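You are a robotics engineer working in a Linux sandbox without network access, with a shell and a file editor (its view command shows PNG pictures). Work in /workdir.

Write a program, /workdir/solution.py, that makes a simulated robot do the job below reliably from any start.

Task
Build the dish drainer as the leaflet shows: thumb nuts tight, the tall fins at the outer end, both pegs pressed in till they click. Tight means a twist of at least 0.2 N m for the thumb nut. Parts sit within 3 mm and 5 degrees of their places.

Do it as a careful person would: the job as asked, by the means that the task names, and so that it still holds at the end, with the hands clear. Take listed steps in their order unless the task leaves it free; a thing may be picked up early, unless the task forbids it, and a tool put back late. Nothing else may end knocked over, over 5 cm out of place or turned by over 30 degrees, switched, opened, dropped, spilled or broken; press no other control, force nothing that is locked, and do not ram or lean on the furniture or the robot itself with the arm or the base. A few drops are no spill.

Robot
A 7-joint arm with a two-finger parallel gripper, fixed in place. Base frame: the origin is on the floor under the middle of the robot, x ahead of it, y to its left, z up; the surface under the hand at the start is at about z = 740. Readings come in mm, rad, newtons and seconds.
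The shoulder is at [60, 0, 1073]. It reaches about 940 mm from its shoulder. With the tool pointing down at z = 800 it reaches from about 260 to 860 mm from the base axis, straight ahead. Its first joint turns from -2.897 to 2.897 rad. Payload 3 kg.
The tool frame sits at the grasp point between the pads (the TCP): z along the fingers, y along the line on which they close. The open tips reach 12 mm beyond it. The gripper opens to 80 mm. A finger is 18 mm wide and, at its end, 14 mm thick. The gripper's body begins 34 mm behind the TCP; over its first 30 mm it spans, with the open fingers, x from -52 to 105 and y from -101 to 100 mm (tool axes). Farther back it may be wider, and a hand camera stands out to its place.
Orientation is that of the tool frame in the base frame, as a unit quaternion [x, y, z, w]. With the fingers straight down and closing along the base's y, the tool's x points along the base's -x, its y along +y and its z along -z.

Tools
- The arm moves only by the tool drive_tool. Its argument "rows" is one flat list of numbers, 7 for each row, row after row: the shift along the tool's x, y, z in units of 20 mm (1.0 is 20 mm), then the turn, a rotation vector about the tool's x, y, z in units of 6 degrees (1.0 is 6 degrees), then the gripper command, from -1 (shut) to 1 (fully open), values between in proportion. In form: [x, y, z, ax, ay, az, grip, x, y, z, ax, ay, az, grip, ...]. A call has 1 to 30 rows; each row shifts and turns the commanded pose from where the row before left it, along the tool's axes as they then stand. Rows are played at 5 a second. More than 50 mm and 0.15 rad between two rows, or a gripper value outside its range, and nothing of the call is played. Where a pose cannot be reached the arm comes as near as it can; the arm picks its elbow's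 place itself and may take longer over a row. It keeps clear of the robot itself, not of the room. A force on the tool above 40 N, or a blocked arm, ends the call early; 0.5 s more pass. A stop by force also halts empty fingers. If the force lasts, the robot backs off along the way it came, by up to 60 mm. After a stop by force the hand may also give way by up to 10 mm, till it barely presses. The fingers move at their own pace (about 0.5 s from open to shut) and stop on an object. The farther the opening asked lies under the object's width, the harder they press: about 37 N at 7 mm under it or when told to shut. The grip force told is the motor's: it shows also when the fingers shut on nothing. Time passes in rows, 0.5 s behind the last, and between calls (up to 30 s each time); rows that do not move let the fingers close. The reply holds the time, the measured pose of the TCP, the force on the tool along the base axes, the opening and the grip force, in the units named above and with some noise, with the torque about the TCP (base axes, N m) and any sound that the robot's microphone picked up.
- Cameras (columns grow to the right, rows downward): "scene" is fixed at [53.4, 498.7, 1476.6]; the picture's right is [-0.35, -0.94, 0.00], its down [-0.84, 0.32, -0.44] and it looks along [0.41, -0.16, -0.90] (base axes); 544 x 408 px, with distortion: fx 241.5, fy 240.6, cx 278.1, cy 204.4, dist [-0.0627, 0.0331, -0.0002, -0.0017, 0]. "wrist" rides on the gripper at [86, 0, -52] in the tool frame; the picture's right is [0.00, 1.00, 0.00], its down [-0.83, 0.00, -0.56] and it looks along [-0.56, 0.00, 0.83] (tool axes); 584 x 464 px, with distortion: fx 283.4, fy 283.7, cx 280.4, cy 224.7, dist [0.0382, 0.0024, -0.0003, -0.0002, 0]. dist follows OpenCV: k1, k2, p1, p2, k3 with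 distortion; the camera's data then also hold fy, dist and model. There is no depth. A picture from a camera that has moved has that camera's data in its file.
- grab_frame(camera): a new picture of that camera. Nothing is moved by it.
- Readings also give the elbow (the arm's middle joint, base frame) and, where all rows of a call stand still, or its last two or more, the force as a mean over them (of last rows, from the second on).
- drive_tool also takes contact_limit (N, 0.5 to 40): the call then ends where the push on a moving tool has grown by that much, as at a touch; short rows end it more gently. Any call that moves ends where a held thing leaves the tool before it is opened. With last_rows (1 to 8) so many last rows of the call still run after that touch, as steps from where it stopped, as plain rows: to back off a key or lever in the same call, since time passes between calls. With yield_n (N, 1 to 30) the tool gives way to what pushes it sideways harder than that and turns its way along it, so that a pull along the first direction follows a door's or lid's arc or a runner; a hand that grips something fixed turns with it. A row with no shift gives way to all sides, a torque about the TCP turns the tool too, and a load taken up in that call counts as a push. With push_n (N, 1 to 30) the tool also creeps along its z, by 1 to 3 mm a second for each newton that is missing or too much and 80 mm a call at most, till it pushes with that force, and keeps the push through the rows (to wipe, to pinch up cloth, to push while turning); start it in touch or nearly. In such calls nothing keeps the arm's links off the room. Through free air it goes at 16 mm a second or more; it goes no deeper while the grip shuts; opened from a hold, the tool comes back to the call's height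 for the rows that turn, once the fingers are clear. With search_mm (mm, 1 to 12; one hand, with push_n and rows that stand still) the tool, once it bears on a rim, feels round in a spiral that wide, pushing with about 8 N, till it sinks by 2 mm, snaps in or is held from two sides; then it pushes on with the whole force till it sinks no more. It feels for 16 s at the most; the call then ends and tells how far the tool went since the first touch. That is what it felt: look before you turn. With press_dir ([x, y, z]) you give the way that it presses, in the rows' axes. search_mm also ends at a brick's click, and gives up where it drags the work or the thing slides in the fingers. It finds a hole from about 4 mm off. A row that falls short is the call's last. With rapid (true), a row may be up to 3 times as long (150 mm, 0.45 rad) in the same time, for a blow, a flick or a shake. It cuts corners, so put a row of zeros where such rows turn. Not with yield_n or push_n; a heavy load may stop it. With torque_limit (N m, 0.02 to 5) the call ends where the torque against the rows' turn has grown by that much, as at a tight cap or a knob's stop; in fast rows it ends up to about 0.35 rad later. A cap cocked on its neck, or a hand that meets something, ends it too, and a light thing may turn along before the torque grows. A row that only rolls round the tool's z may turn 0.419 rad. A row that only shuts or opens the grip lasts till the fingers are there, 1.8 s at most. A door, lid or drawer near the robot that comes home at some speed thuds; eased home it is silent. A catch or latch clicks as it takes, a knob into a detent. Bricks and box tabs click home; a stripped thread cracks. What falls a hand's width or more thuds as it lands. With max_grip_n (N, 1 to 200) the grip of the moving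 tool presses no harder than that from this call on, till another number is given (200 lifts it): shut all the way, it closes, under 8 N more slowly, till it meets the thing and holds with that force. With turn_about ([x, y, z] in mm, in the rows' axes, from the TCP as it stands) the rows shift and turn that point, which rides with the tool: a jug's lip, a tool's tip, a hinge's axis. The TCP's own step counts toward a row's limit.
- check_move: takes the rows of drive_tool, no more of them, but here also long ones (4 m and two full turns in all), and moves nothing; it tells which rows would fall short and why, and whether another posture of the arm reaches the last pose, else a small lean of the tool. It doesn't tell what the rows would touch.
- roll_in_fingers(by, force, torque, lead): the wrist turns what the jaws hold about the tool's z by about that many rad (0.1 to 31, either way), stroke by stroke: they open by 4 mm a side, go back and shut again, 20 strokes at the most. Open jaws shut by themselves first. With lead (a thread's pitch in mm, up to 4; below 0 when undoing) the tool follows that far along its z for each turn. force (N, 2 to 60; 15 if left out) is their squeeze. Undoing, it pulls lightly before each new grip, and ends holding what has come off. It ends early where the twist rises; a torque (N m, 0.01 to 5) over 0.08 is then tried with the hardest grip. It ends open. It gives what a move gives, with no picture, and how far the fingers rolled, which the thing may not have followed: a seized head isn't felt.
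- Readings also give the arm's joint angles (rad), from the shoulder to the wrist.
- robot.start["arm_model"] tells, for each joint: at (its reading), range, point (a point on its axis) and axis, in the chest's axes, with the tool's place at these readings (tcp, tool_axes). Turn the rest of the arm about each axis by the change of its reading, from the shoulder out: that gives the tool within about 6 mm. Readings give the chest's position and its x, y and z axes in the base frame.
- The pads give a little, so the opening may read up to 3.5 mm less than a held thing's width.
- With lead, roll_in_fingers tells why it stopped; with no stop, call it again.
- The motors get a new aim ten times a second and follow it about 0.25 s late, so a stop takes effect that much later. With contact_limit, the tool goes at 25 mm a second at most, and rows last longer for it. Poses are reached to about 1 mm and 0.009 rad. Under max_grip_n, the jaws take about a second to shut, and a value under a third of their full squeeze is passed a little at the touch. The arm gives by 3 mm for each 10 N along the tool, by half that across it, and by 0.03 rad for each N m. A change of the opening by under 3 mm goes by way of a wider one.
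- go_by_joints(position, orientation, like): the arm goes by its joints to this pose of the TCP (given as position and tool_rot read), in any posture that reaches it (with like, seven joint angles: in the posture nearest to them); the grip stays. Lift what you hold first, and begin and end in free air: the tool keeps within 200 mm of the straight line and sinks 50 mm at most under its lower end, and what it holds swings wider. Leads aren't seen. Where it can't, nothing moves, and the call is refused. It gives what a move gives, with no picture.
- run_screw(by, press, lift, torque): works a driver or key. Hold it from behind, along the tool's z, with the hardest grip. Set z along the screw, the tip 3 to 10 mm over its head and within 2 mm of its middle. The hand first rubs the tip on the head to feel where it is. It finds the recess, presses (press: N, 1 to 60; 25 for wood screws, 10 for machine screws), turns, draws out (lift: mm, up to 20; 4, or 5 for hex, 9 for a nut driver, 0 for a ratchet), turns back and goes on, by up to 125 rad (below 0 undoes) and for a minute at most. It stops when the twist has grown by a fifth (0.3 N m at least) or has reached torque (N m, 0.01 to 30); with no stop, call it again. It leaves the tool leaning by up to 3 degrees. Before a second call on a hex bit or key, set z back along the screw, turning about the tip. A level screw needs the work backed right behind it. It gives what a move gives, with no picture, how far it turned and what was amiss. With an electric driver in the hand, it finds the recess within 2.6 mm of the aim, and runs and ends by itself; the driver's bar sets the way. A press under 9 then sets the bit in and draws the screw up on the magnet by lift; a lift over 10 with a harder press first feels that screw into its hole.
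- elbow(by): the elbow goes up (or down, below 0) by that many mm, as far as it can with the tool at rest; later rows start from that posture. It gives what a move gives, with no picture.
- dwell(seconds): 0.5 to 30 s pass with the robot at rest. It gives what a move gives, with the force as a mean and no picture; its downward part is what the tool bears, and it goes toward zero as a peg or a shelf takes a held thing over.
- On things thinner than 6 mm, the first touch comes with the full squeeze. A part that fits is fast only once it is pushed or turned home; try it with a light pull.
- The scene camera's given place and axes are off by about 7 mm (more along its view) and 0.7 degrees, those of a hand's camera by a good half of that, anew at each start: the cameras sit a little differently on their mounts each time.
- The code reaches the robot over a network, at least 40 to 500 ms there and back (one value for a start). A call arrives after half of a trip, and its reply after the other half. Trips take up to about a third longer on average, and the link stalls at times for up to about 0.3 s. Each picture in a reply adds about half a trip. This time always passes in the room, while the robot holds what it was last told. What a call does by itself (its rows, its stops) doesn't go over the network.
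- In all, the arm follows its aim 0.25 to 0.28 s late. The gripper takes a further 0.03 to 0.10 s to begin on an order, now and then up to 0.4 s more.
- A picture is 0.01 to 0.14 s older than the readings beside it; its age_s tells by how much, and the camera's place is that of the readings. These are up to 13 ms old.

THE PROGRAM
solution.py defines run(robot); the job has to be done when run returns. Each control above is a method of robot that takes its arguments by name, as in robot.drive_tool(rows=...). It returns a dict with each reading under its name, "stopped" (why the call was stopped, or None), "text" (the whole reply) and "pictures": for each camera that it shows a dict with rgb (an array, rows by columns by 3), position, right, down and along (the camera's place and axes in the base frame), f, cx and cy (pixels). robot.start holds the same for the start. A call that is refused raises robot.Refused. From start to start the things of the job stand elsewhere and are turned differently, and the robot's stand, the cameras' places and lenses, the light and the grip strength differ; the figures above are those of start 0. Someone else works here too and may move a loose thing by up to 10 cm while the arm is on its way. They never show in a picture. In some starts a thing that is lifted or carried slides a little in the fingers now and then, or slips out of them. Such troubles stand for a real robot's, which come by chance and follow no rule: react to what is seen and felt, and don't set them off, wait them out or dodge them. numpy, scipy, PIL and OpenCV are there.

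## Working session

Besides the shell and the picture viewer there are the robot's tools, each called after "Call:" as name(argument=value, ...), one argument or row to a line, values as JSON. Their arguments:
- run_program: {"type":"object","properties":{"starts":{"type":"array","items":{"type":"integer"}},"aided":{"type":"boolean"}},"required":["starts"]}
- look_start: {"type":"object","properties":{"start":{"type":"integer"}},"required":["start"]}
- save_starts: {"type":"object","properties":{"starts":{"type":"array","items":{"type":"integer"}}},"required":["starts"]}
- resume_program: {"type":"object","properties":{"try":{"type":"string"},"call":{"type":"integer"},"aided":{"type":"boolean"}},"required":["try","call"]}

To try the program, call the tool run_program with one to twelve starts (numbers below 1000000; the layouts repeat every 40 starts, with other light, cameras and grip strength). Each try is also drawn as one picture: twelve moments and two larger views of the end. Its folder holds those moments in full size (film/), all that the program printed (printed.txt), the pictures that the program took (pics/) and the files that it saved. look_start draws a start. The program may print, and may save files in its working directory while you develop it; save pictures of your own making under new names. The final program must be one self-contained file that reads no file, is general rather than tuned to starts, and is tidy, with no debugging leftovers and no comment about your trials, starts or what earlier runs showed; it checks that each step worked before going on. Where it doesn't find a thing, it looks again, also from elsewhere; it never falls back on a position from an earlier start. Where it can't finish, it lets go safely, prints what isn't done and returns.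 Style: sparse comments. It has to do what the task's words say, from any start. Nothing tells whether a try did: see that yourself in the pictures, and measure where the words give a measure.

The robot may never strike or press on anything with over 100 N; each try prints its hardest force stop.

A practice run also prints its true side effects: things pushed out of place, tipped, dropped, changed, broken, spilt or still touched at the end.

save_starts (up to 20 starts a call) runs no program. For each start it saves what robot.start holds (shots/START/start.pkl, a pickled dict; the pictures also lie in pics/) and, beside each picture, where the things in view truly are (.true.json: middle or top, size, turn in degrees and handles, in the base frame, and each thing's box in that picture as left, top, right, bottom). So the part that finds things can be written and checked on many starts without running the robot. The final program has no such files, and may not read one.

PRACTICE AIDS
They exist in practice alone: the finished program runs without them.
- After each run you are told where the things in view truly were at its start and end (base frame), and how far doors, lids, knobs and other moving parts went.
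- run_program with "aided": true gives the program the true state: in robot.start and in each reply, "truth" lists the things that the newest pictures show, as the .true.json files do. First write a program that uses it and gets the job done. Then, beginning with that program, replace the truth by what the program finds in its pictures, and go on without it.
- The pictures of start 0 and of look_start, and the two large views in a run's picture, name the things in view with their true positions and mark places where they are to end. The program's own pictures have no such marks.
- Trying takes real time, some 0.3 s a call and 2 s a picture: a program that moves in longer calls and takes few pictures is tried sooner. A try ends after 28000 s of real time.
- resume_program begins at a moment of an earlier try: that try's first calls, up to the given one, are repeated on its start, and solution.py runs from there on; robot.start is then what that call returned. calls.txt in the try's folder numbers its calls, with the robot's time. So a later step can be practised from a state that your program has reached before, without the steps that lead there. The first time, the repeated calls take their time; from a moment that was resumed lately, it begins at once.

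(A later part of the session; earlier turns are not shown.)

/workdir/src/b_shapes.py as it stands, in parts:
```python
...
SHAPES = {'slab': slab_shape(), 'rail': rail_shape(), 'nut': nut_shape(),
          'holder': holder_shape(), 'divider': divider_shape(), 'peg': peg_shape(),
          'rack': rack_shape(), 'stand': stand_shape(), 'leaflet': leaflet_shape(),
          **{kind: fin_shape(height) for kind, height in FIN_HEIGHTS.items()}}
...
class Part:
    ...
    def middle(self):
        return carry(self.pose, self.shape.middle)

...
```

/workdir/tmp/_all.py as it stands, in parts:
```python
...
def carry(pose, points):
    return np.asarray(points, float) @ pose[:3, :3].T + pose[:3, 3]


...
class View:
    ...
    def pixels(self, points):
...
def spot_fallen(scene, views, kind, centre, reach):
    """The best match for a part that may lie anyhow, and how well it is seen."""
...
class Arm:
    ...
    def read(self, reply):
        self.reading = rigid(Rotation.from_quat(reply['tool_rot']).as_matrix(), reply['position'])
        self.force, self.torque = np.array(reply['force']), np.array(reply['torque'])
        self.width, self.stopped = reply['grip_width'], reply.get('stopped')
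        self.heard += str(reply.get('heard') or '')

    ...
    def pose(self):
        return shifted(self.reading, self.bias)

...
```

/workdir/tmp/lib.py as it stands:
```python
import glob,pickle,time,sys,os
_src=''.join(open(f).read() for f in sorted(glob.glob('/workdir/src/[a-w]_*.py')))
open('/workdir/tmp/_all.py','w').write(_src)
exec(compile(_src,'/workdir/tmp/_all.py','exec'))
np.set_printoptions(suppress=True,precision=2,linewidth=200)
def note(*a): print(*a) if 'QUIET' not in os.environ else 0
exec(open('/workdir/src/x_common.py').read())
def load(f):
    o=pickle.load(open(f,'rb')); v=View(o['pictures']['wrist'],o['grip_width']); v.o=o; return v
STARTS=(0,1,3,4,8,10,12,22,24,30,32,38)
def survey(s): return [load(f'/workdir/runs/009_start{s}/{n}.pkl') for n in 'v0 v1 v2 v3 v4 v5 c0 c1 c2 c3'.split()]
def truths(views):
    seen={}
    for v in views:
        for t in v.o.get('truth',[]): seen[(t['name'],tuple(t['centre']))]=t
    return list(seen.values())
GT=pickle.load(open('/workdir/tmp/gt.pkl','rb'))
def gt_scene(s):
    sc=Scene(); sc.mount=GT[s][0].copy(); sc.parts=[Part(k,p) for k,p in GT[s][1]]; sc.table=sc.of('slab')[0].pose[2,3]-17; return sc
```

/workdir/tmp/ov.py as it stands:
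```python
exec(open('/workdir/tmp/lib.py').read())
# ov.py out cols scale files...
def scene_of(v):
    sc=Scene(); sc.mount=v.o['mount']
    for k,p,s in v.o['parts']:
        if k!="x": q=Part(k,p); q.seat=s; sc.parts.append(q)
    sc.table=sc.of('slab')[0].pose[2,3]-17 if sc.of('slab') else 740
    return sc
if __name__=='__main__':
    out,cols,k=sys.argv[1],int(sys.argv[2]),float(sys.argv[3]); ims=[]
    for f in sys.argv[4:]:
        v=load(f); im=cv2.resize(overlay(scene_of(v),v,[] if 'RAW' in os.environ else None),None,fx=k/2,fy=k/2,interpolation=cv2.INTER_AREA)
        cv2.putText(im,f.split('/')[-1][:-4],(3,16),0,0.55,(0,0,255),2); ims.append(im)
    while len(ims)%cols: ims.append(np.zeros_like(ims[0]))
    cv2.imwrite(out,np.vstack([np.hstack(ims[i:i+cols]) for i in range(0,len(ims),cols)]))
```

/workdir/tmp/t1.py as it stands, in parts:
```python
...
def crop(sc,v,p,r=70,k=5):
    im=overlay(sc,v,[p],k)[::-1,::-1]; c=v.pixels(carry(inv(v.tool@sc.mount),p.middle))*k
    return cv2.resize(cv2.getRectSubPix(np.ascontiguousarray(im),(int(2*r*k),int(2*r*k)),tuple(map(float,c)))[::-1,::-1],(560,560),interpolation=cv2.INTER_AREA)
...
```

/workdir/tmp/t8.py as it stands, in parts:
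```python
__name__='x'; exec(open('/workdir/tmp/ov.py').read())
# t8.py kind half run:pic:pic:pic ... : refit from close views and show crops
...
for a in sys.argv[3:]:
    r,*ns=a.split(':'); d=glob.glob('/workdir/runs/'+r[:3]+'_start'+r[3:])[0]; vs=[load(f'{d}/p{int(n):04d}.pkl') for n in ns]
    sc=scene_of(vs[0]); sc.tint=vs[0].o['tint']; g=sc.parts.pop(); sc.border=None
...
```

View /workdir/tmp/o1.png

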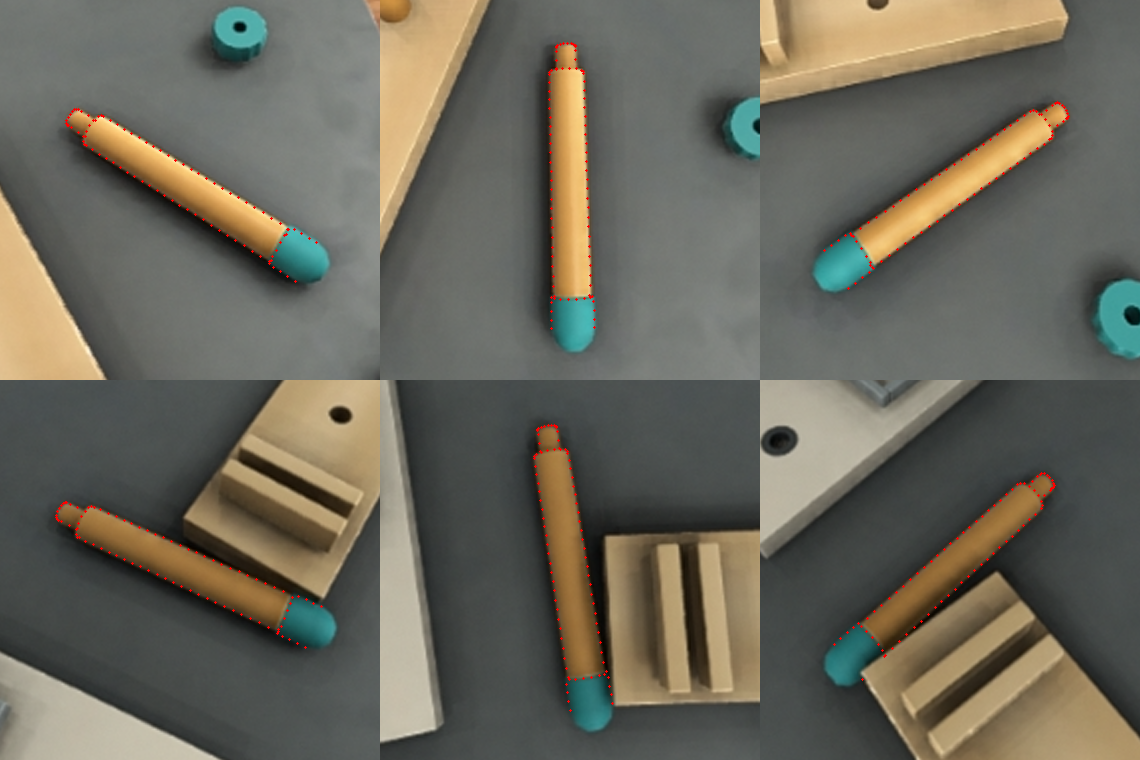

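```bash
cd /workdir; export OMP_NUM_THREADS=1; cat > tmp/fl.py <<'EOF'
import sys,glob,re,pickle,numpy as np
K={'rail':'notched rail','tall fin':'tall plate fin','short fin':'short plate fin','holder':'cutlery holder','divider':'cutlery divider','peg':'drying peg','nut':'thumb nut'}
nums=lambda s:[float(x) for x in re.findall(r'-?\d+\.?\d*',s)]
out=[]
for d in sorted(sum([glob.glob('/workdir/runs/%s*'%a) for a in sys.argv[1:]],[])):
    try: L=open(d+'/log.txt').read().splitlines()
    except: continue
    pics=[]; wide=None
    for i,l in enumerate(L):
        if '[p' in l: pics.append(l.split('[')[1][:5])
        if ' fallen ' in l:
            kind=l.split('fallen ')[1].split(' [')[0]; v=nums(l[l.index('['):])
            o=pickle.load(open(f'{d}/{pics[-1]}.pkl','rb'))
            close=o['parts'][-1][0]==kind and wide is not None and np.linalg.norm(o['parts'][-1][1][:2,3]-wide[:2])<140 and wide[6]>=0.3 and len(pics)-wn<=3
            if not close: wide=np.array(v); wn=len(pics); wp=pics[-3:]; continue
            T=[t for p in pics[-3:] for t in pickle.load(open(f'{d}/{p}.pkl','rb')).get('truth',[]) if t['name']==K[kind]]
            e=min([np.linalg.norm(np.array(t['centre'])-v[:3]) for t in T],default=999)
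            nxt=next((x for x in L[i+1:] if any(k in x for k in(' pick ','FAILED','move holder','END'))),'')
            res=next((x for x in L[i+1:] if any(k in x for k in('SETBACK','FAILED',' to ','END'))),'')
            print(d[-11:].replace('_start',''),':'.join(p[1:].lstrip('0') for p in pics[wn:]),kind,[int(a) for a in v[:3]],'up',[round(a) for a in v[3:6]],'%.2f/%.2f'%(wide[6],v[6]),'err %.0f'%e,'|',' '.join(nxt.split()[1:3]),'|',' '.join(res.split()[1:])[:40].split('[')[0])
            out.append((d,wp,pics[wn:],kind,v,e)); wide=None
pickle.dump(out,open('/workdir/tmp/fl.pkl','wb'))
EOF
python3 tmp/fl.py 020 021 023
```

```text
02044 167:169:171 nut [-41, 550, 748] up [0, 0, 10] 0.97/0.95 err 2 | pick nut | to slab 
02044 527:529:531 short fin [222, 694, 779] up [0, 0, 10] 0.86/0.88 err 1 | pick short | to slab 
02044 533:535:537 short fin [196, 827, 779] up [0, 0, 10] 0.92/0.98 err 1 | pick short | to slab 
02046 565:567:569 short fin [239, 729, 769] up [-10, 0, 0] 0.92/0.91 err 1 | move holder | to None 
02046 601:603:605 short fin [238, 730, 769] up [-10, 0, 0] 0.87/0.89 err 1 | pick short | to holder 
02156 40:42:44 rail [267, 291, 751] up [0, 0, 10] 0.92/0.92 err 1 | pick rail | SETBACK something has been moved
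02156 57:59:61 rail [304, 215, 751] up [0, 0, 10] 0.92/0.94 err 1 | pick rail | to slab 
02156 325:327:329 nut [602, 21, 748] up [0, 0, 10] 0.93/0.95 err 1 | pick nut | to slab 
02157 130:132:134 nut [657, 88, 748] up [0, 0, 10] 0.94/0.95 err 1 | pick nut | to slab 
02157 209:211:213 tall fin [304, 722, 804] up [0, -3, 10] 0.93/0.91 err 1 | pick tall | to slab 
02157 269:271:273 short fin [377, 716, 779] up [0, 0, 10] 0.86/0.89 err 1 | pick short | to slab 
02157 328:330:332 holder [821, 231, 781] up [0, 0, -10] 0.86/0.88 err 3 | pick holder | to None 
02158 39:41:43 rail [144, 371, 752] up [0, 0, 10] 0.99/0.98 err 1 | pick rail | to slab 
02158 74:76:78 rail [370, 159, 752] up [0, 0, 10] 0.88/0.95 err 1 | pick rail | to slab 
02158 98:100:102 rail [391, 187, 761] up [-1, 0, 10] 0.93/0.95 err 1 | pick rail | to slab 
02159 129:131:133 nut [450, 493, 768] up [-6, 0, -8] 0.68/0.57 err 3 | pick nut | SETBACK something has been moved
02159 146:148:150 nut [450, 494, 768] up [-5, 0, -9] 0.85/0.55 err 4 | pick nut | SETBACK the nut could not be picked up
02159 166:168:170 nut [451, 493, 766] up [0, 0, -10] 0.92/0.89 err 1 | pick nut | to None 
02159 212:214:216 nut [521, 166, 753] up [-10, 0, 0] 0.77/0.83 err 2 | pick nut | to None 
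02159 241:243:245 nut [521, 170, 748] up [0, 0, 10] 0.91/0.94 err 1 | pick nut | to slab 
02159 335:337:339 short fin [328, 642, 780] up [0, 0, 10] 0.86/0.89 err 1 | pick short | to slab 
02160 38:40:42 rail [350, 220, 751] up [0, 0, 10] 0.97/0.97 err 1 | pick rail | to slab 
02160 80:82:84 rail [178, 473, 750] up [0, -10, 0] 0.77/0.94 err 1 | pick rail | to None 
02160 269:271:273 short fin [150, 680, 779] up [0, 0, 10] 0.92/0.94 err 1 | pick short | to slab 
02161 56:58:60 rail [517, 136, 751] up [0, 0, 10] 0.97/0.97 err 1 | pick rail | to slab 
02161 138:140:142 nut [260, 501, 748] up [0, 0, 10] 0.93/0.95 err 1 | pick nut | to slab 
02161 198:200:202 tall fin [248, 604, 812] up [0, 0, 10] 0.88/0.94 err 1 | pick tall | to slab 
02161 242:244:246 tall fin [201, 633, 796] up [0, 0, 10] 0.89/0.89 err 2 | pick tall | to slab 
02161 302:304:306 short fin [289, 578, 761] up [8, 0, 5] 0.95/0.97 err 1 | move holder | to None 
02162 57:59:61 rail [471, 278, 751] up [0, 0, 10] 0.97/0.98 err 2 | pick rail | to slab 
02163 131:133:135 nut [404, 556, 766] up [0, 0, -10] 0.68/0.92 err 2 | pick nut | to None 
02163 160:162:164 nut [225, 510, 752] up [-10, 0, 0] 0.83/0.86 err 2 | pick nut | to None 
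02163 189:191:193 nut [223, 508, 748] up [0, 0, 10] 0.93/0.94 err 1 | pick nut | to slab 
02163 230:232:234 tall fin [358, 686, 795] up [0, 0, 10] 0.92/0.91 err 1 | pick tall | to slab 
02163 290:292:294 tall fin [325, 653, 806] up [0, -3, 9] 0.91/0.90 err 1 | pick tall | to slab 
02163 330:332:334 short fin [388, 670, 779] up [0, 0, 10] 0.93/0.92 err 1 | pick short | to slab 
02163 370:372:374 short fin [292, 709, 780] up [0, 0, 10] 0.89/0.91 err 2 | pick short | to slab 
02164 215:217:219 nut [758, -4, 748] up [0, 0, 10] 0.91/0.93 err 1 | pick nut | to slab 
02164 258:260:262 nut [178, 503, 764] up [0, 0, 10] 0.95/0.92 err 2 | pick nut | to slab 
02164 318:320:322 tall fin [289, 619, 788] up [0, 0, 10] 0.91/0.95 err 2 | pick tall | to slab 
02164 359:361:363 tall fin [222, 697, 795] up [0, 0, 10] 0.91/0.93 err 1 | pick tall | to slab 
02165 37:39:41 rail [172, 358, 751] up [0, 0, 10] 0.96/0.94 err 1 | pick rail | to slab 
02165 77:79:81 rail [363, 191, 751] up [0, 0, 10] 0.98/0.98 err 1 | pick rail | to slab 
02165 153:155:157 nut [165, 458, 748] up [0, 0, 10] 0.94/0.95 err 1 | pick nut | to slab 
02165 231:233:235 tall fin [238, 676, 811] up [0, 0, 10] 0.94/0.90 err 1 | pick tall | to slab 
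02165 312:314:316 short fin [262, 670, 769] up [-10, 0, 0] 0.94/0.96 err 1 | pick short | to None 
02166 59:61:63 rail [395, 208, 752] up [0, 0, 10] 0.87/0.89 err 2 | pick rail | to slab 
02166 156:158:160 nut [544, 108, 748] up [0, 0, 10] 0.91/0.85 err 1 | pick nut | to slab 
02166 216:218:220 tall fin [227, 719, 796] up [0, 0, 10] 0.89/0.91 err 2 | pick tall | to slab 
02166 295:297:299 short fin [218, 689, 765] up [-10, -3, 0] 0.79/0.82 err 1 | move holder | to None 
02167 58:60:62 rail [519, 256, 750] up [0, 10, 0] 0.94/0.96 err 2 | pick rail | to None 
02167 118:120:122 nut [393, 497, 765] up [0, 0, 10] 0.96/0.91 err 1 | pick nut | to slab 
02167 338:340:342 tall fin [295, 627, 796] up [0, 0, 10] 0.95/0.95 err 2 | pick tall | to slab 
02368 96:98:100 tall fin [306, 464, 755] up [-10, -2, 0] 0.85/0.95 err 1 | move holder | to None 
02368 223:225:227 holder [423, 260, 782] up [0, 0, 10] 0.89/0.83 err 2 | pick holder | SETBACK something has been moved
02368 238:240:242 holder [390, 307, 782] up [0, 0, 10] 0.92/0.85 err 2 | pick holder | to slab 
02368 278:280:282 divider [662, 82, 809] up [0, 0, 10] 0.92/0.88 err 2 | pick divider | to slab 
02368 331:333:335 peg [676, -33, 749] up [-10, 0, 0] 0.51/0.55 err 8 | pick peg | to None 
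02369 100:102:104 tall fin [232, 591, 782] up [8, 1, 6] 0.90/0.96 err 1 | pick tall | SETBACK the tall fin could not be picked
02369 121:123:125 tall fin [232, 592, 782] up [8, 1, 6] 0.95/0.95 err 1 | pick tall | SETBACK the tall fin could not be picked
02369 142:144:146 tall fin [232, 593, 782] up [8, 1, 6] 0.94/0.94 err 1 | pick tall | SETBACK the tall fin could not be picked
02369 164:166:168 tall fin [233, 593, 782] up [8, 1, 6] 0.96/0.95 err 1 | pick tall | SETBACK the tall fin could not be picked
02369 186:188:190 tall fin [233, 594, 782] up [8, 1, 6] 0.94/0.95 err 1 | pick tall | to slab 
02369 198:200:202 tall fin [255, 711, 796] up [0, 0, 10] 0.49/0.84 err 2 | pick tall | to slab 
02369 210:212:214 short fin [338, 562, 779] up [0, 0, 10] 0.91/0.90 err 1 | pick tall | to slab 
02369 216:218:220 short fin [271, 680, 779] up [0, 0, 10] 0.84/0.85 err 1 | pick tall | to slab 
02369 222:224:226 short fin [287, 654, 779] up [1, 0, 10] 0.88/0.88 err 1 | pick tall | to slab 
02369 267:269:271 tall fin [233, 596, 782] up [8, 1, 6] 0.94/0.95 err 1 | pick tall | SETBACK the tall fin could not be picked
02369 288:290:292 tall fin [233, 598, 783] up [8, 1, 6] 0.94/0.96 err 1 | pick tall | SETBACK something has been moved
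02369 320:322:324 tall fin [233, 599, 783] up [8, 1, 6] 0.94/0.97 err 1 | pick tall | SETBACK the tall fin could not be picked
02369 341:343:345 tall fin [233, 601, 783] up [8, 1, 6] 0.95/0.97 err 2 | pick tall | SETBACK the tall fin could not be picked
02369 363:365:367 tall fin [234, 591, 778] up [-8, -1, 6] 0.92/0.93 err 1 | pick tall | SETBACK the tall fin could not be picked
02369 385:387:389 tall fin [235, 595, 779] up [8, 1, 6] 0.92/0.96 err 0 | pick tall | SETBACK something has been moved
02370 129:131:133 short fin [308, 681, 761] up [-10, -2, -2] 0.91/0.86 err 1 | move holder | to None 
02370 201:203:205 short fin [398, 666, 779] up [0, 0, 10] 0.87/0.90 err 1 | pick short | to slab 
02370 282:284:286 peg [809, 192, 778] up [-10, 0, 3] 0.66/0.11 err 13 | FAILED peg | FAILED peg no way was found to pick up t
02370 294:296:298 peg [810, 194, 760] up [-10, 0, -1] 0.49/0.58 err 6 | FAILED peg | FAILED peg no way was found to pick up t
02370 324:326:328 peg [893, 244, 756] up [-10, 0, -1] 0.71/0.77 err 1 | FAILED peg | FAILED peg no way was found to pick up t
02371 76:78:80 tall fin [503, 391, 774] up [-8, 1, -6] 0.88/0.94 err 2 | move holder | to None 
02371 201:203:205 short fin [632, 408, 759] up [-9, -1, -4] 0.72/0.89 err 2 | pick short | to None 
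02371 236:238:240 short fin [781, -266, 746] up [10, 0, 0] 0.86/0.92 err 1 | pick short | to holder 
02371 293:295:297 holder [547, 10, 798] up [0, 0, 10] 0.93/0.89 err 1 | pick holder | to slab 
02371 335:337:339 divider [624, -230, 743] up [-10, 0, 0] 0.81/0.89 err 1 | pick divider | to slab 
02371 394:396:398 peg [171, -364, 791] up [-8, 0, 5] 0.45/0.20 err 384 | FAILED peg | FAILED peg a peg was not found
02371 428:430:432 peg [209, 278, 796] up [-10, 0, 3] 0.39/0.15 err 598 | FAILED peg | FAILED peg a peg was not found
02371 452:454:456 peg [547, 485, 756] up [-10, 0, 0] 0.39/0.38 err 714 | FAILED peg | FAILED peg a peg was not found
02372 91:93:95 tall fin [603, 267, 800] up [5, 0, 8] 0.92/0.93 err 1 | pick tall | to slab 
02372 183:185:187 short fin [624, 356, 779] up [0, 0, 10] 0.84/0.86 err 1 | pick short | to slab 
02372 261:263:265 divider [636, -248, 751] up [-9, -4, 0] 0.72/0.81 err 1 | FAILED divider | FAILED divider no way was found to pick 
02372 309:311:313 peg [210, -361, 799] up [-10, 0, 3] 0.41/0.14 err 816 | FAILED peg | FAILED peg a peg was not found
02372 321:323:325 peg [234, -225, 785] up [-9, 0, 3] 0.59/0.16 err 846 | FAILED peg | FAILED peg a peg was not found
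02372 345:347:349 peg [634, 293, 762] up [-10, 0, -2] 0.32/0.26 err 1205 | FAILED peg | FAILED peg a peg was not found
02372 382:384:386 peg [527, -299, 765] up [-10, 0, 0] 0.63/0.51 err 852 | pick peg | SETBACK the peg could not be picked up
02372 403:405:407 peg [527, -299, 766] up [-10, 0, -1] 0.66/0.45 err 853 | pick peg | SETBACK the peg could not be picked up
02372 424:426:428 peg [527, -300, 764] up [-10, 0, 0] 0.46/0.51 err 850 | pick peg | SETBACK the peg could not be picked up
02372 445:447:449 peg [531, -299, 765] up [-10, 0, 1] 0.45/0.39 err 853 | FAILED peg | FAILED peg a peg was not found
02372 457:459:461 peg [509, -302, 765] up [-10, 0, -1] 0.62/0.39 err 845 | FAILED peg | FAILED peg a peg was not found
02372 511:513:515 peg [535, -340, 793] up [-10, 0, 2] 0.66/0.17 err 868 | FAILED peg | FAILED peg a peg was not found
02373 110:112:114 tall fin [185, 770, 796] up [0, 0, 10] 0.88/0.88 err 2 | pick tall | to slab 
02373 190:192:194 short fin [350, 612, 767] up [-7, 0, -8] 0.92/0.91 err 2 | move holder | to None 
02373 243:245:247 holder [286, 427, 781] up [0, 0, 10] 0.96/0.97 err 1 | pick holder | to slab 
02373 335:337:339 peg [762, 340, 749] up [-10, 0, 0] 0.61/0.60 err 12 | pick peg | to None 
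02374 84:86:88 tall fin [286, 623, 792] up [-7, -3, 6] 0.59/0.92 err 1 | pick tall | SETBACK the tall fin could not be picked
02374 105:107:109 tall fin [220, 607, 795] up [0, 0, 10] 0.81/0.86 err 1 | pick tall | to slab 
02374 111:113:115 tall fin [286, 624, 791] up [-8, -3, 6] 0.85/0.88 err 1 | pick tall | to slab 
02374 117:119:121 tall fin [135, 661, 796] up [0, 0, 10] 0.74/0.85 err 2 | pick tall | to slab 
02374 129:131:133 short fin [163, 643, 780] up [0, 0, 10] 0.83/0.88 err 1 | pick tall | to slab 
02374 135:137:139 short fin [192, 625, 780] up [0, 0, 10] 0.86/0.90 err 2 | pick tall | to slab 
02374 153:155:157 short fin [-177, 780, 784] up [-6, 6, -6] 0.52/0.52 err 367 | pick tall | to slab 
02374 203:205:207 tall fin [-149, 723, 795] up [2, 1, 10] 0.34/0.40 err 290 | pick tall | SETBACK something has been moved
02374 218:220:222 tall fin [-213, 720, 804] up [1, 0, 10] 0.49/0.57 err 352 | pick tall | SETBACK something has been moved
02374 224:226:228 tall fin [-168, 693, 798] up [-1, 0, 10] 0.45/0.49 err 304 | pick tall | SETBACK something has been moved
02374 236:238:240 short fin [163, 643, 779] up [0, 0, 10] 0.88/0.88 err 1 | pick tall | SETBACK something has been moved
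02374 242:244:246 short fin [192, 625, 779] up [0, 0, 10] 0.74/0.86 err 1 | pick tall | SETBACK something has been moved
02374 248:250:252 short fin [131, 664, 806] up [0, -2, 10] 0.74/0.54 err 47 | pick tall | SETBACK something has been moved
02374 271:273:275 tall fin [-232, 737, 788] up [4, -1, 9] 0.52/0.50 err 374 | pick tall | SETBACK the tall fin could not be picked
02374 277:279:281 tall fin [-339, 674, 787] up [6, 0, 8] 0.55/0.57 err 473 | pick tall | SETBACK the tall fin could not be picked
02374 289:291:293 short fin [192, 625, 779] up [0, 0, 10] 0.91/0.88 err 1 | pick tall | SETBACK the tall fin could not be picked
02374 295:297:299 short fin [163, 643, 779] up [0, 0, 10] 0.83/0.82 err 1 | pick tall | SETBACK the tall fin could not be picked
02374 301:303:305 short fin [135, 661, 797] up [-1, 0, 10] 0.77/0.55 err 38 | pick tall | SETBACK the tall fin could not be picked
02374 329:331:333 tall fin [-365, 712, 802] up [-8, -5, 4] 0.50/0.54 err 502 | pick tall | SETBACK the tall fin could not be picked
02374 350:352:354 tall fin [-331, 674, 798] up [0, -1, 10] 0.36/0.39 err 465 | move holder | to None 
02374 362:364:366 tall fin [-183, 736, 791] up [-7, -6, -5] 0.48/0.49 err 326 | move holder | to None 
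02374 480:482:484 short fin [299, 621, 800] up [-8, -3, 6] 0.66/0.63 err 60 | pick short | SETBACK the short fin could not be picke
02374 501:503:505 short fin [275, 561, 779] up [0, 0, 10] 0.85/0.90 err 2 | pick short | to slab 
02375 36:38:40 rail [453, 194, 751] up [0, 0, 10] 0.98/0.97 err 1 | pick rail | to slab 
02375 97:99:101 tall fin [671, 375, 776] up [-9, 2, 3] 0.93/0.94 err 1 | move holder | to None 
02375 264:266:268 holder [780, 494, 825] up [4, -3, -8] 0.35/0.20 err 935 | FAILED holder | FAILED holder no way was found to pick u
02375 276:278:280 holder [492, 640, 800] up [-7, 6, -2] 0.31/0.19 err 827 | FAILED holder | FAILED holder no way was found to pick u
02375 288:290:292 holder [840, 133, 889] up [-9, 5, 0] 0.96/0.83 err 1046 | FAILED holder | FAILED holder no way was found to pick u
02375 317:319:321 divider [519, -155, 808] up [0, 0, 10] 0.88/0.84 err 2 | pick divider | to slab 
02375 389:391:393 peg [558, -117, 750] up [-10, 0, 1] 0.83/0.57 err 10 | FAILED peg | FAILED peg no way was found to pick up t
02376 151:153:155 short fin [226, 505, 763] up [-10, 3, 0] 0.94/0.94 err 2 | move holder | to None 
02376 252:254:256 holder [272, 333, 782] up [0, 0, 10] 0.89/0.90 err 2 | pick holder | to slab 
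02376 293:295:297 divider [570, 55, 809] up [0, 0, 10] 0.76/0.89 err 1 | pick divider | to slab 
02376 367:369:371 peg [406, -62, 780] up [-9, 0, 5] 0.55/0.24 err 219 | pick peg | SETBACK something has been moved
02376 385:387:389 peg [766, -315, 770] up [-9, 0, 4] 0.56/0.46 err 367 | pick peg | SETBACK something has been moved
02376 400:402:404 peg [690, -468, 781] up [-10, 0, -2] 0.59/0.45 err 490 | pick peg | SETBACK something has been moved
02376 415:417:419 peg [647, -552, 778] up [-9, 0, 4] 0.49/0.47 err 569 | pick peg | SETBACK something has been moved
02376 432:434:436 peg [684, -734, 802] up [-5, 0, 9] 0.52/0.26 err 753 | pick peg | SETBACK something has been moved
02376 444:446:448 peg [758, -318, 775] up [-10, 0, 3] 0.59/0.47 err 366 | pick peg | SETBACK something has been moved
02376 459:461:463 peg [698, -467, 774] up [-10, 0, 1] 0.52/0.52 err 491 | pick peg | SETBACK the peg could not be picked up
02376 480:482:484 peg [654, -678, 774] up [-10, 0, -3] 0.55/0.54 err 695 | FAILED peg | FAILED peg no way was found to pick up t
02376 512:514:516 peg [649, 142, 764] up [-10, 0, 0] 0.60/0.69 err 14 | pick peg | to slab 
02377 46:48:50 rail [449, 350, 768] up [0, 0, 10] 0.73/0.78 err 0 | pick rail | to slab 
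02378 184:186:188 holder [462, 233, 782] up [0, 0, 10] 0.91/0.91 err 2 | pick holder | to slab 
02378 232:234:236 divider [661, 342, 792] up [0, 0, 10] 0.85/0.79 err 1 | pick divider | to slab 
02378 276:278:280 peg [707, 147, 763] up [-10, 0, -2] 0.61/0.54 err 80 | pick peg | to slab 
02379 79:81:83 tall fin [655, 395, 792] up [-7, -3, 6] 0.90/0.90 err 1 | pick tall | SETBACK the tall fin could not be picked
02379 100:102:104 tall fin [656, 397, 791] up [-8, -3, 6] 0.90/0.93 err 1 | pick tall | SETBACK the tall fin could not be picked
02379 121:123:125 tall fin [659, 397, 790] up [-8, -3, 6] 0.93/0.93 err 2 | pick tall | SETBACK the tall fin could not be picked
02379 142:144:146 tall fin [660, 397, 789] up [-8, -3, 6] 0.93/0.93 err 1 | pick tall | SETBACK the tall fin could not be picked
02379 163:165:167 tall fin [661, 395, 789] up [-8, -3, 6] 0.93/0.93 err 1 | pick tall | SETBACK the tall fin could not be picked
02379 184:186:188 tall fin [662, 394, 789] up [-8, -3, 6] 0.93/0.92 err 1 | pick tall | SETBACK the tall fin could not be picked
02379 205:207:209 tall fin [662, 393, 789] up [-8, -3, 6] 0.94/0.94 err 1 | pick tall | SETBACK the tall fin could not be picked
02379 226:228:230 tall fin [663, 391, 789] up [-8, -2, 6] 0.93/0.92 err 2 | pick tall | SETBACK the tall fin could not be picked
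02379 247:249:251 tall fin [662, 389, 789] up [-8, -2, 6] 0.90/0.89 err 1 | pick tall | SETBACK the tall fin could not be picked
02379 268:270:272 tall fin [664, 388, 788] up [-8, -2, 6] 0.90/0.89 err 1 | pick tall | SETBACK the tall fin could not be picked
02379 289:291:293 tall fin [665, 390, 787] up [-7, -2, 6] 0.90/0.88 err 1 | pick tall | SETBACK the tall fin could not be picked
02379 319:321:323 short fin [466, 721, 781] up [-8, -5, -3] 0.52/0.53 err 260 | pick tall | to slab 
02379 368:370:372 tall fin [619, 521, 802] up [6, 0, 8] 0.93/0.88 err 1 | pick tall | to slab 
02379 380:382:384 short fin [282, 835, 774] up [-8, 4, -5] 0.52/0.64 err 470 | pick tall | to slab 
02379 449:451:453 short fin [613, 476, 780] up [0, 0, 10] 0.79/0.84 err 2 | pick short | to slab 
```

```bash
cd /workdir; export OMP_NUM_THREADS=1; cat > tmp/crop.py <<'EOF'
__name__='x'; exec(open('/workdir/tmp/ov.py').read())
# crop.py half cols run:pic ... : raw crops around the last part
half,cols=float(sys.argv[1]),int(sys.argv[2]); ims=[]; S=300
for a in sys.argv[3:]:
    r,*ns=a.split(':'); d=glob.glob('/workdir/runs/'+r[:3]+'_start'+r[3:])[0]
    for n in ns:
        v=load(f'{d}/p{int(n):04d}.pkl'); sc=scene_of(v); p=sc.parts[-1]
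        cam=inv(v.tool@sc.mount); c=v.pixels(carry(cam,p.middle)); h=283*half/norm(carry(cam,p.middle)); k=S/2/h
        im=cv2.warpAffine(v.rgb[:,:,::-1].astype(np.uint8),np.float32([[k,0,k*(h-c[0])],[0,k,k*(h-c[1])]]),(S,S),flags=cv2.INTER_CUBIC)[::-1,::-1].copy()
        cv2.putText(im,f'{r}:{n}',(3,16),0,0.5,(0,0,255),2); ims.append(im)
while len(ims)%cols: ims.append(np.zeros_like(ims[0]))
cv2.imwrite('/workdir/tmp/o1.png',np.vstack([np.hstack(ims[i:i+cols]) for i in range(0,len(ims),cols)]))
EOF
python3 tmp/crop.py 130 4 02368:98 02369:102 02370:131 02371:78 02372:263 02373:192 02374:86 02375:99 02379:81 02161:304 02166:297 02376:153 02046:567 02165:314 02371:203 02370:326
```

```text
(no output)
```

View /workdir/tmp/o1.png

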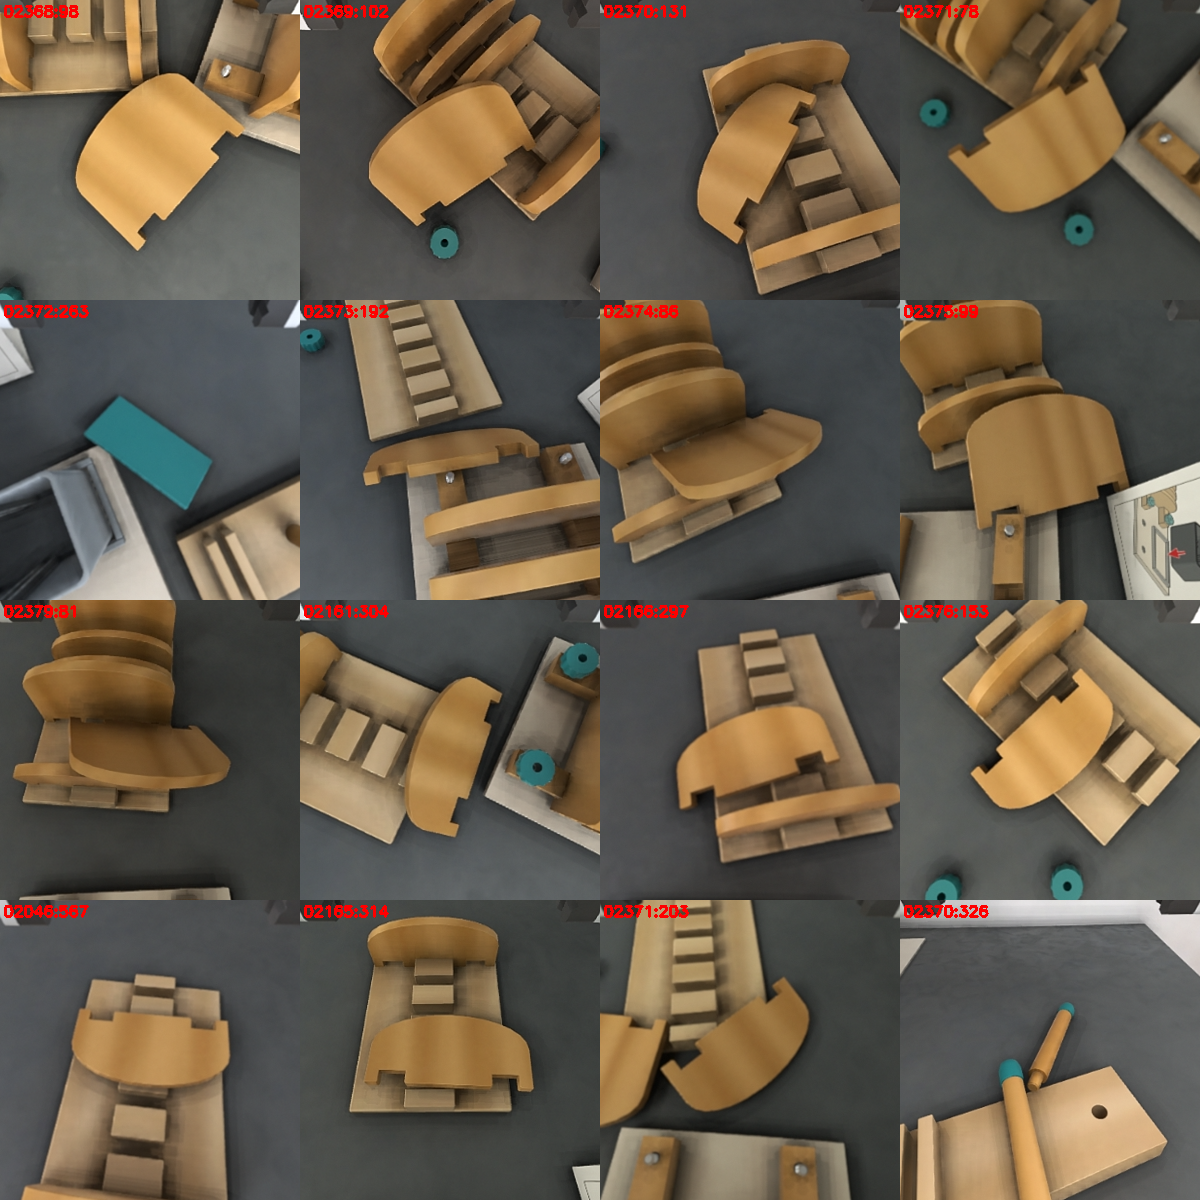

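```bash
cd /workdir; for s in 69 74 79; do echo == $s; grep -A7 "pick tall" runs/023_start$s/log.txt | grep -E "pick|width|SETB|in hand" | sed 's/  */ /g' | cut -c1-170 | head -24; done
```

```text
== 69
 143 pick tall fin [321.3 588.8 795.7] w 10 at [ 0. 0. 92.] tool [-37. 0. -0.] cost 0
 155 width 9.4 [0.1 0.2 0.5] [ 0.1 0.6 -0.6 0. -0.1 -0.1] None
 176 pick tall fin [304.8 618.4 795.7] w 10 at [ 0. 0. 92.] tool [-39. -0. 0.] cost 0
 186 width 9.5 [-0.5 0.3 0.3] [ 1.2 0.4 -0.9 -0.1 -0.1 0.1] None
 220 pick tall fin [231.7 591.1 782.3] w 10 at [ 0. 25. 90.] tool [-48. -42. 11.] cost 10
 235 width 13.1 [-0.6 -2.9 5.3] [-0.6 -2.3 -0.8 1.4 -0.1 0.5] None
 240 SETBACK the tall fin could not be picked up
 266 pick tall fin [232.3 591.7 782.3] w 10 at [ 0. -25. 90.] tool [-49. -42. 11.] cost 10
 281 width 13.1 [ 0.5 -2.7 5.2] [-0. -1.6 -1.9 1.2 -0.2 0.3] None
 285 SETBACK the tall fin could not be picked up
 311 pick tall fin [232.4 592.5 782.4] w 10 at [ 0. 25. 90.] tool [131. -42. 11.] cost 10
 325 width 13.1 [-1.8 -3.1 4.7] [ 1.2 3. -1. -1.2 -0. 0.5] None
 330 SETBACK the tall fin could not be picked up
 360 pick tall fin [232.9 593.3 782.2] w 10 at [ 0. -25. 90.] tool [131. -42. 11.] cost 10
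 374 width 12.8 [-0.2 -3.5 5.1] [ 0.8 2.8 -1.3 -1.1 -0.1 0.5] None
 378 SETBACK the tall fin could not be picked up
 509 pick tall fin [254.6 710.5 795.5] w 10 at [ 0. 0. 92.] tool [-45. -0. -0.] cost 0
 521 width 9.5 [-0.2 -0.4 0.2] [ 0.6 -0.2 0.2 -0.1 -0. 0. ] None
 552 pick tall fin [233.2 594.1 782.3] w 10 at [ 0. 25. 90.] tool [-63. -23. 25.] cost 7
 568 width 12.7 [ 1.9 -1.8 6.3] [-2. -2.5 -3.1 0.9 -0.1 -0.1] None
 572 SETBACK the tall fin could not be picked up
 597 pick tall fin [233.1 596. 782.5] w 10 at [ 0. -25. 90.] tool [-64. -22. 26.] cost 7
 612 width 13.1 [ 0.8 -1.6 7.9] [-0.8 -2.3 -1.5 1.2 -0.1 -0.2] None
 617 SETBACK the tall fin could not be picked up
== 74
 167 pick tall fin [254.8 585.6 796.3] w 10 at [ 0. 0. 92.] tool [-13. -0. -0.] cost 0
 177 width 9.3 [0.1 0.5 1. ] [-0.7 0. -0.4 0.3 -0.1 0.1] None
 210 pick tall fin [286.4 623.1 792.1] w 10 at [ 0. 25. 90.] tool [-12. 32. 4.] cost 9
 222 width 12.6 [-1.1 1.9 5.3] [-0.3 2.6 -2. -0.9 -0.2 -0.2] None
 226 SETBACK the tall fin could not be picked up
 374 pick tall fin [220.2 607.2 795. ] w 10 at [ 0. 0. 92.] tool [-17. 0. 0.] cost 0
 385 width 9.3 [ 0.9 -0.3 -0.3] [-0.6 -0. 0.4 0.1 0.1 -0. ] None
 411 pick tall fin [134.6 661.4 796. ] w 10 at [ 0. 0. 92.] tool [-26. 0. 0.] cost 0
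 425 width 9.4 [0. 0.9 0.2] [-0.1 0.5 0.5 -0.1 -0.2 -0. ] None
 427 SETBACK the tall fin slipped out of the fingers
 466 pick tall fin [-149.3 723.4 794.9] w 10 at [ 0. 0. 92.] tool [-66. 9. -9.] cost 0
 473 SETBACK something has been moved
 577 pick tall fin [-213.2 719.9 803.6] w 10 at [ 0. 0. 92.] tool [-67. 3. -7.] cost 0
 586 SETBACK something has been moved
 700 pick tall fin [-339.3 673.9 786.7] w 10 at [ 0. 0. 92.] tool [104. 5. -33.] cost 0
 714 width 0.0 [ 0.2 -0.3 0.2] [ 0.7 1. -0.2 -0. -0. 0.2] None
 718 SETBACK the tall fin could not be picked up
 762 pick tall fin [-365.3 712.3 802.4] w 10 at [ 0. -25. 90.] tool [-52. 41. -12.] cost 9
 774 width 0.2 [-0.7 0.8 -0.1] [ 0.4 -0.1 -0. 0.2 0. -0. ] None
 778 SETBACK the tall fin could not be picked up
 887 pick tall fin [134. 661.9 795.7] w 10 at [ 0. 0. 92.] tool [-26. 0. -0.] cost 0
 897 width 9.2 [ 0.7 -0.4 -0.2] [ 0.5 0.4 -0.1 -0.1 -0.1 0.1] None
== 79
 148 pick tall fin [609. 407.1 795.9] w 10 at [ 0. 0. 92.] tool [-40. 0. 0.] cost 0
 160 width 9.4 [0.5 0.7 0.9] [-0.6 -0.4 -0.2 -0.1 0.2 -0.1] None
 196 pick tall fin [654.7 395. 792.1] w 10 at [ 0. 25. 90.] tool [-34. 37. -2.] cost 7
 210 width 12.6 [0.7 0.9 5.1] [ 0.2 2.8 -3. -0.7 -0.2 -0.2] None
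 214 SETBACK the tall fin could not be picked up
 242 pick tall fin [656.3 396.5 790.7] w 10 at [ 0. -25. 90.] tool [-38. 38. -6.] cost 7
 256 width 12.6 [1.7 1.3 6.7] [-0.2 2.8 -3.1 -0.9 0. -0.4] None
 261 SETBACK the tall fin could not be picked up
 289 pick tall fin [658.6 397.3 789.6] w 10 at [ 0. 0. 92.] tool [-36. 26. 2.] cost 10
 302 width 15.8 [0.6 0.6 7.6] [-0.1 3.8 -4.8 -1.2 -0.2 -0.3] None
 307 SETBACK the tall fin could not be picked up
 334 pick tall fin [660.2 397. 789.3] w 10 at [ 0. 0. 92.] tool [-38. 25. 1.] cost 10
 348 width 15.6 [0.6 0.2 7.6] [-0.4 3.1 -4.5 -1.1 -0.2 -0.2] None
 353 SETBACK the tall fin could not be picked up
 380 pick tall fin [661. 394.7 789.1] w 10 at [ 0. 0. 92.] tool [-47. 28. -18.] cost 7
 394 width 13.1 [0. 2.3 4.9] [-0.1 2.6 -1.9 -0.9 -0.3 -0.3] None
 399 SETBACK the tall fin could not be picked up
 427 pick tall fin [661.6 394. 789. ] w 10 at [ 0. 0. 92.] tool [-48. 28. -19.] cost 7
 440 width 13.0 [-0.2 1.6 5.4] [-0.4 1.9 -1.9 -1.1 -0.2 -0.4] None
 445 SETBACK the tall fin could not be picked up
 473 pick tall fin [662.3 393.1 789. ] w 10 at [ 0. 0. 92.] tool [140. 24. -0.] cost 10
 489 width 16.8 [1.6 1.7 7.4] [-0.3 -4.1 -3.2 1.5 0.2 -0.2] None
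 494 SETBACK the tall fin could not be picked up
 526 pick tall fin [662.8 391.5 788.9] w 10 at [ 0. 0. 92.] tool [140. 24. -1.] cost 10
```

```bash
cd /workdir; export OMP_NUM_THREADS=1; cat > tmp/mk.py <<'EOF'
__name__='x'; import os; os.environ['QUIET']='1'; exec(open('/workdir/tmp/ov.py').read())
C=[]
for d,wp,cp,kind,v,e in pickle.load(open('/workdir/tmp/fl.pkl','rb')):
    if e>15 or (v[5]>9.7) or kind in('rail',): continue
    if any(c[0]==d[-11:] and c[2]==kind and norm(c[3][-1][1][:2,3]-pickle.load(open(f'{d}/{cp[0]}.pkl','rb'))['parts'][-1][1][:2,3])<25 for c in C): continue
    vs=[load(f'{d}/{p}.pkl') for p in cp]; sc=scene_of(vs[0]); sc.tint=vs[0].o['tint']; g=sc.parts.pop()
    p,l=spot_fallen(sc,vs,kind,g.middle,40)
    if p is None: print(d,cp,kind,'NONE'); continue
    first=pickle.load(open(sorted(glob.glob(d+'/p0*.pkl'))[12],'rb'))
    border=cv2.convexHull(np.float32(np.vstack([carry(q,SHAPES[k].skin)[:,:2] for k,q,_ in first['parts']])))
    print(d[-11:],cp[0],kind,p.middle.round(),p.pose[2,:3].round(1),'%.2f'%l,flush=True)
    C.append((d[-11:],cp[0],kind,[(q.kind,q.pose,q.seat) for q in sc.parts+[p]],sc.table,border))
pickle.dump(C,open('/workdir/tmp/cases.pkl','wb'))
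EOF
python3 tmp/mk.py
```

```text
020_start46 p0565 short fin [239. 729. 769.] [-1. -0. -0.] 0.91
021_start57 p0209 tall fin [304. 722. 804.] [-0.  -0.3  1. ] 0.91
021_start57 p0328 holder [819. 230. 781.] [-0. -0.  1.] 0.73
021_start59 p0129 nut [451. 494. 766.] [-0.  0. -1.] 0.89
021_start59 p0212 nut [521. 166. 753.] [-1.  0. -0.] 0.81
021_start61 p0302 short fin [289. 578. 761.] [0.8 0.  0.5] 0.97
021_start63 p0131 nut [404. 556. 766.] [-0.  0. -1.] 0.92
021_start63 p0160 nut [225. 510. 752.] [-1. -0. -0.] 0.85
021_start63 p0290 tall fin [325. 653. 806.] [ 0.  -0.3  0.9] 0.90
021_start65 p0312 short fin [262. 670. 769.] [-1. -0. -0.] 0.96
021_start66 p0295 short fin [218. 689. 765.] [-1.  -0.3 -0. ] 0.82
023_start68 p0096 tall fin [306. 464. 755.] [-1.  -0.2  0. ] 0.95
023_start68 p0331 peg [685. -33. 749.] [-1. -0.  0.] 0.88
023_start69 p0100 tall fin [232. 591. 782.] [0.8 0.1 0.6] 0.96
023_start70 p0129 short fin [308. 681. 761.] [-1.  -0.2 -0.2] 0.86
023_start70 p0282 peg [808. 195. 766.] [-1. -0.  0.] 0.71
023_start70 p0294 peg [808. 195. 766.] [-1. -0.  0.] 0.73
023_start70 p0324 peg [893. 244. 756.] [-1.   0.  -0.1] 0.78
023_start71 p0076 tall fin [503. 391. 774.] [-0.8  0.1 -0.6] 0.94
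023_start71 p0201 short fin [632. 408. 759.] [-0.9 -0.1 -0.4] 0.88
023_start71 p0236 short fin [ 781. -266.  746.] [ 1.  0. -0.] 0.92
023_start71 p0335 divider [ 624. -230.  743.] [-1.  0.  0.] 0.89
023_start72 p0091 tall fin [603. 267. 800.] [ 0.5 -0.   0.8] 0.93
023_start72 p0261 divider [ 636. -248.  751.] [-0.9 -0.4  0. ] 0.81
023_start73 p0190 short fin [350. 612. 767.] [-0.7  0.  -0.7] 0.91
023_start73 p0335 peg [774. 336. 749.] [-1. -0.  0.] 0.74
023_start74 p0084 tall fin [286. 623. 792.] [-0.7 -0.3  0.6] 0.92
023_start75 p0097 tall fin [671. 375. 776.] [-0.9  0.2  0.3] 0.94
023_start75 p0389 peg [ 547. -116.  749.] [-1. -0.  0.] 0.87
023_start76 p0151 short fin [226. 505. 763.] [-1.   0.3 -0. ] 0.94
023_start76 p0512 peg [662. 135. 765.] [-1. -0.  0.] 0.84
023_start79 p0079 tall fin [655. 395. 792.] [-0.7 -0.3  0.6] 0.90
023_start79 p0368 tall fin [619. 521. 802.] [ 0.6 -0.   0.8] 0.88
```

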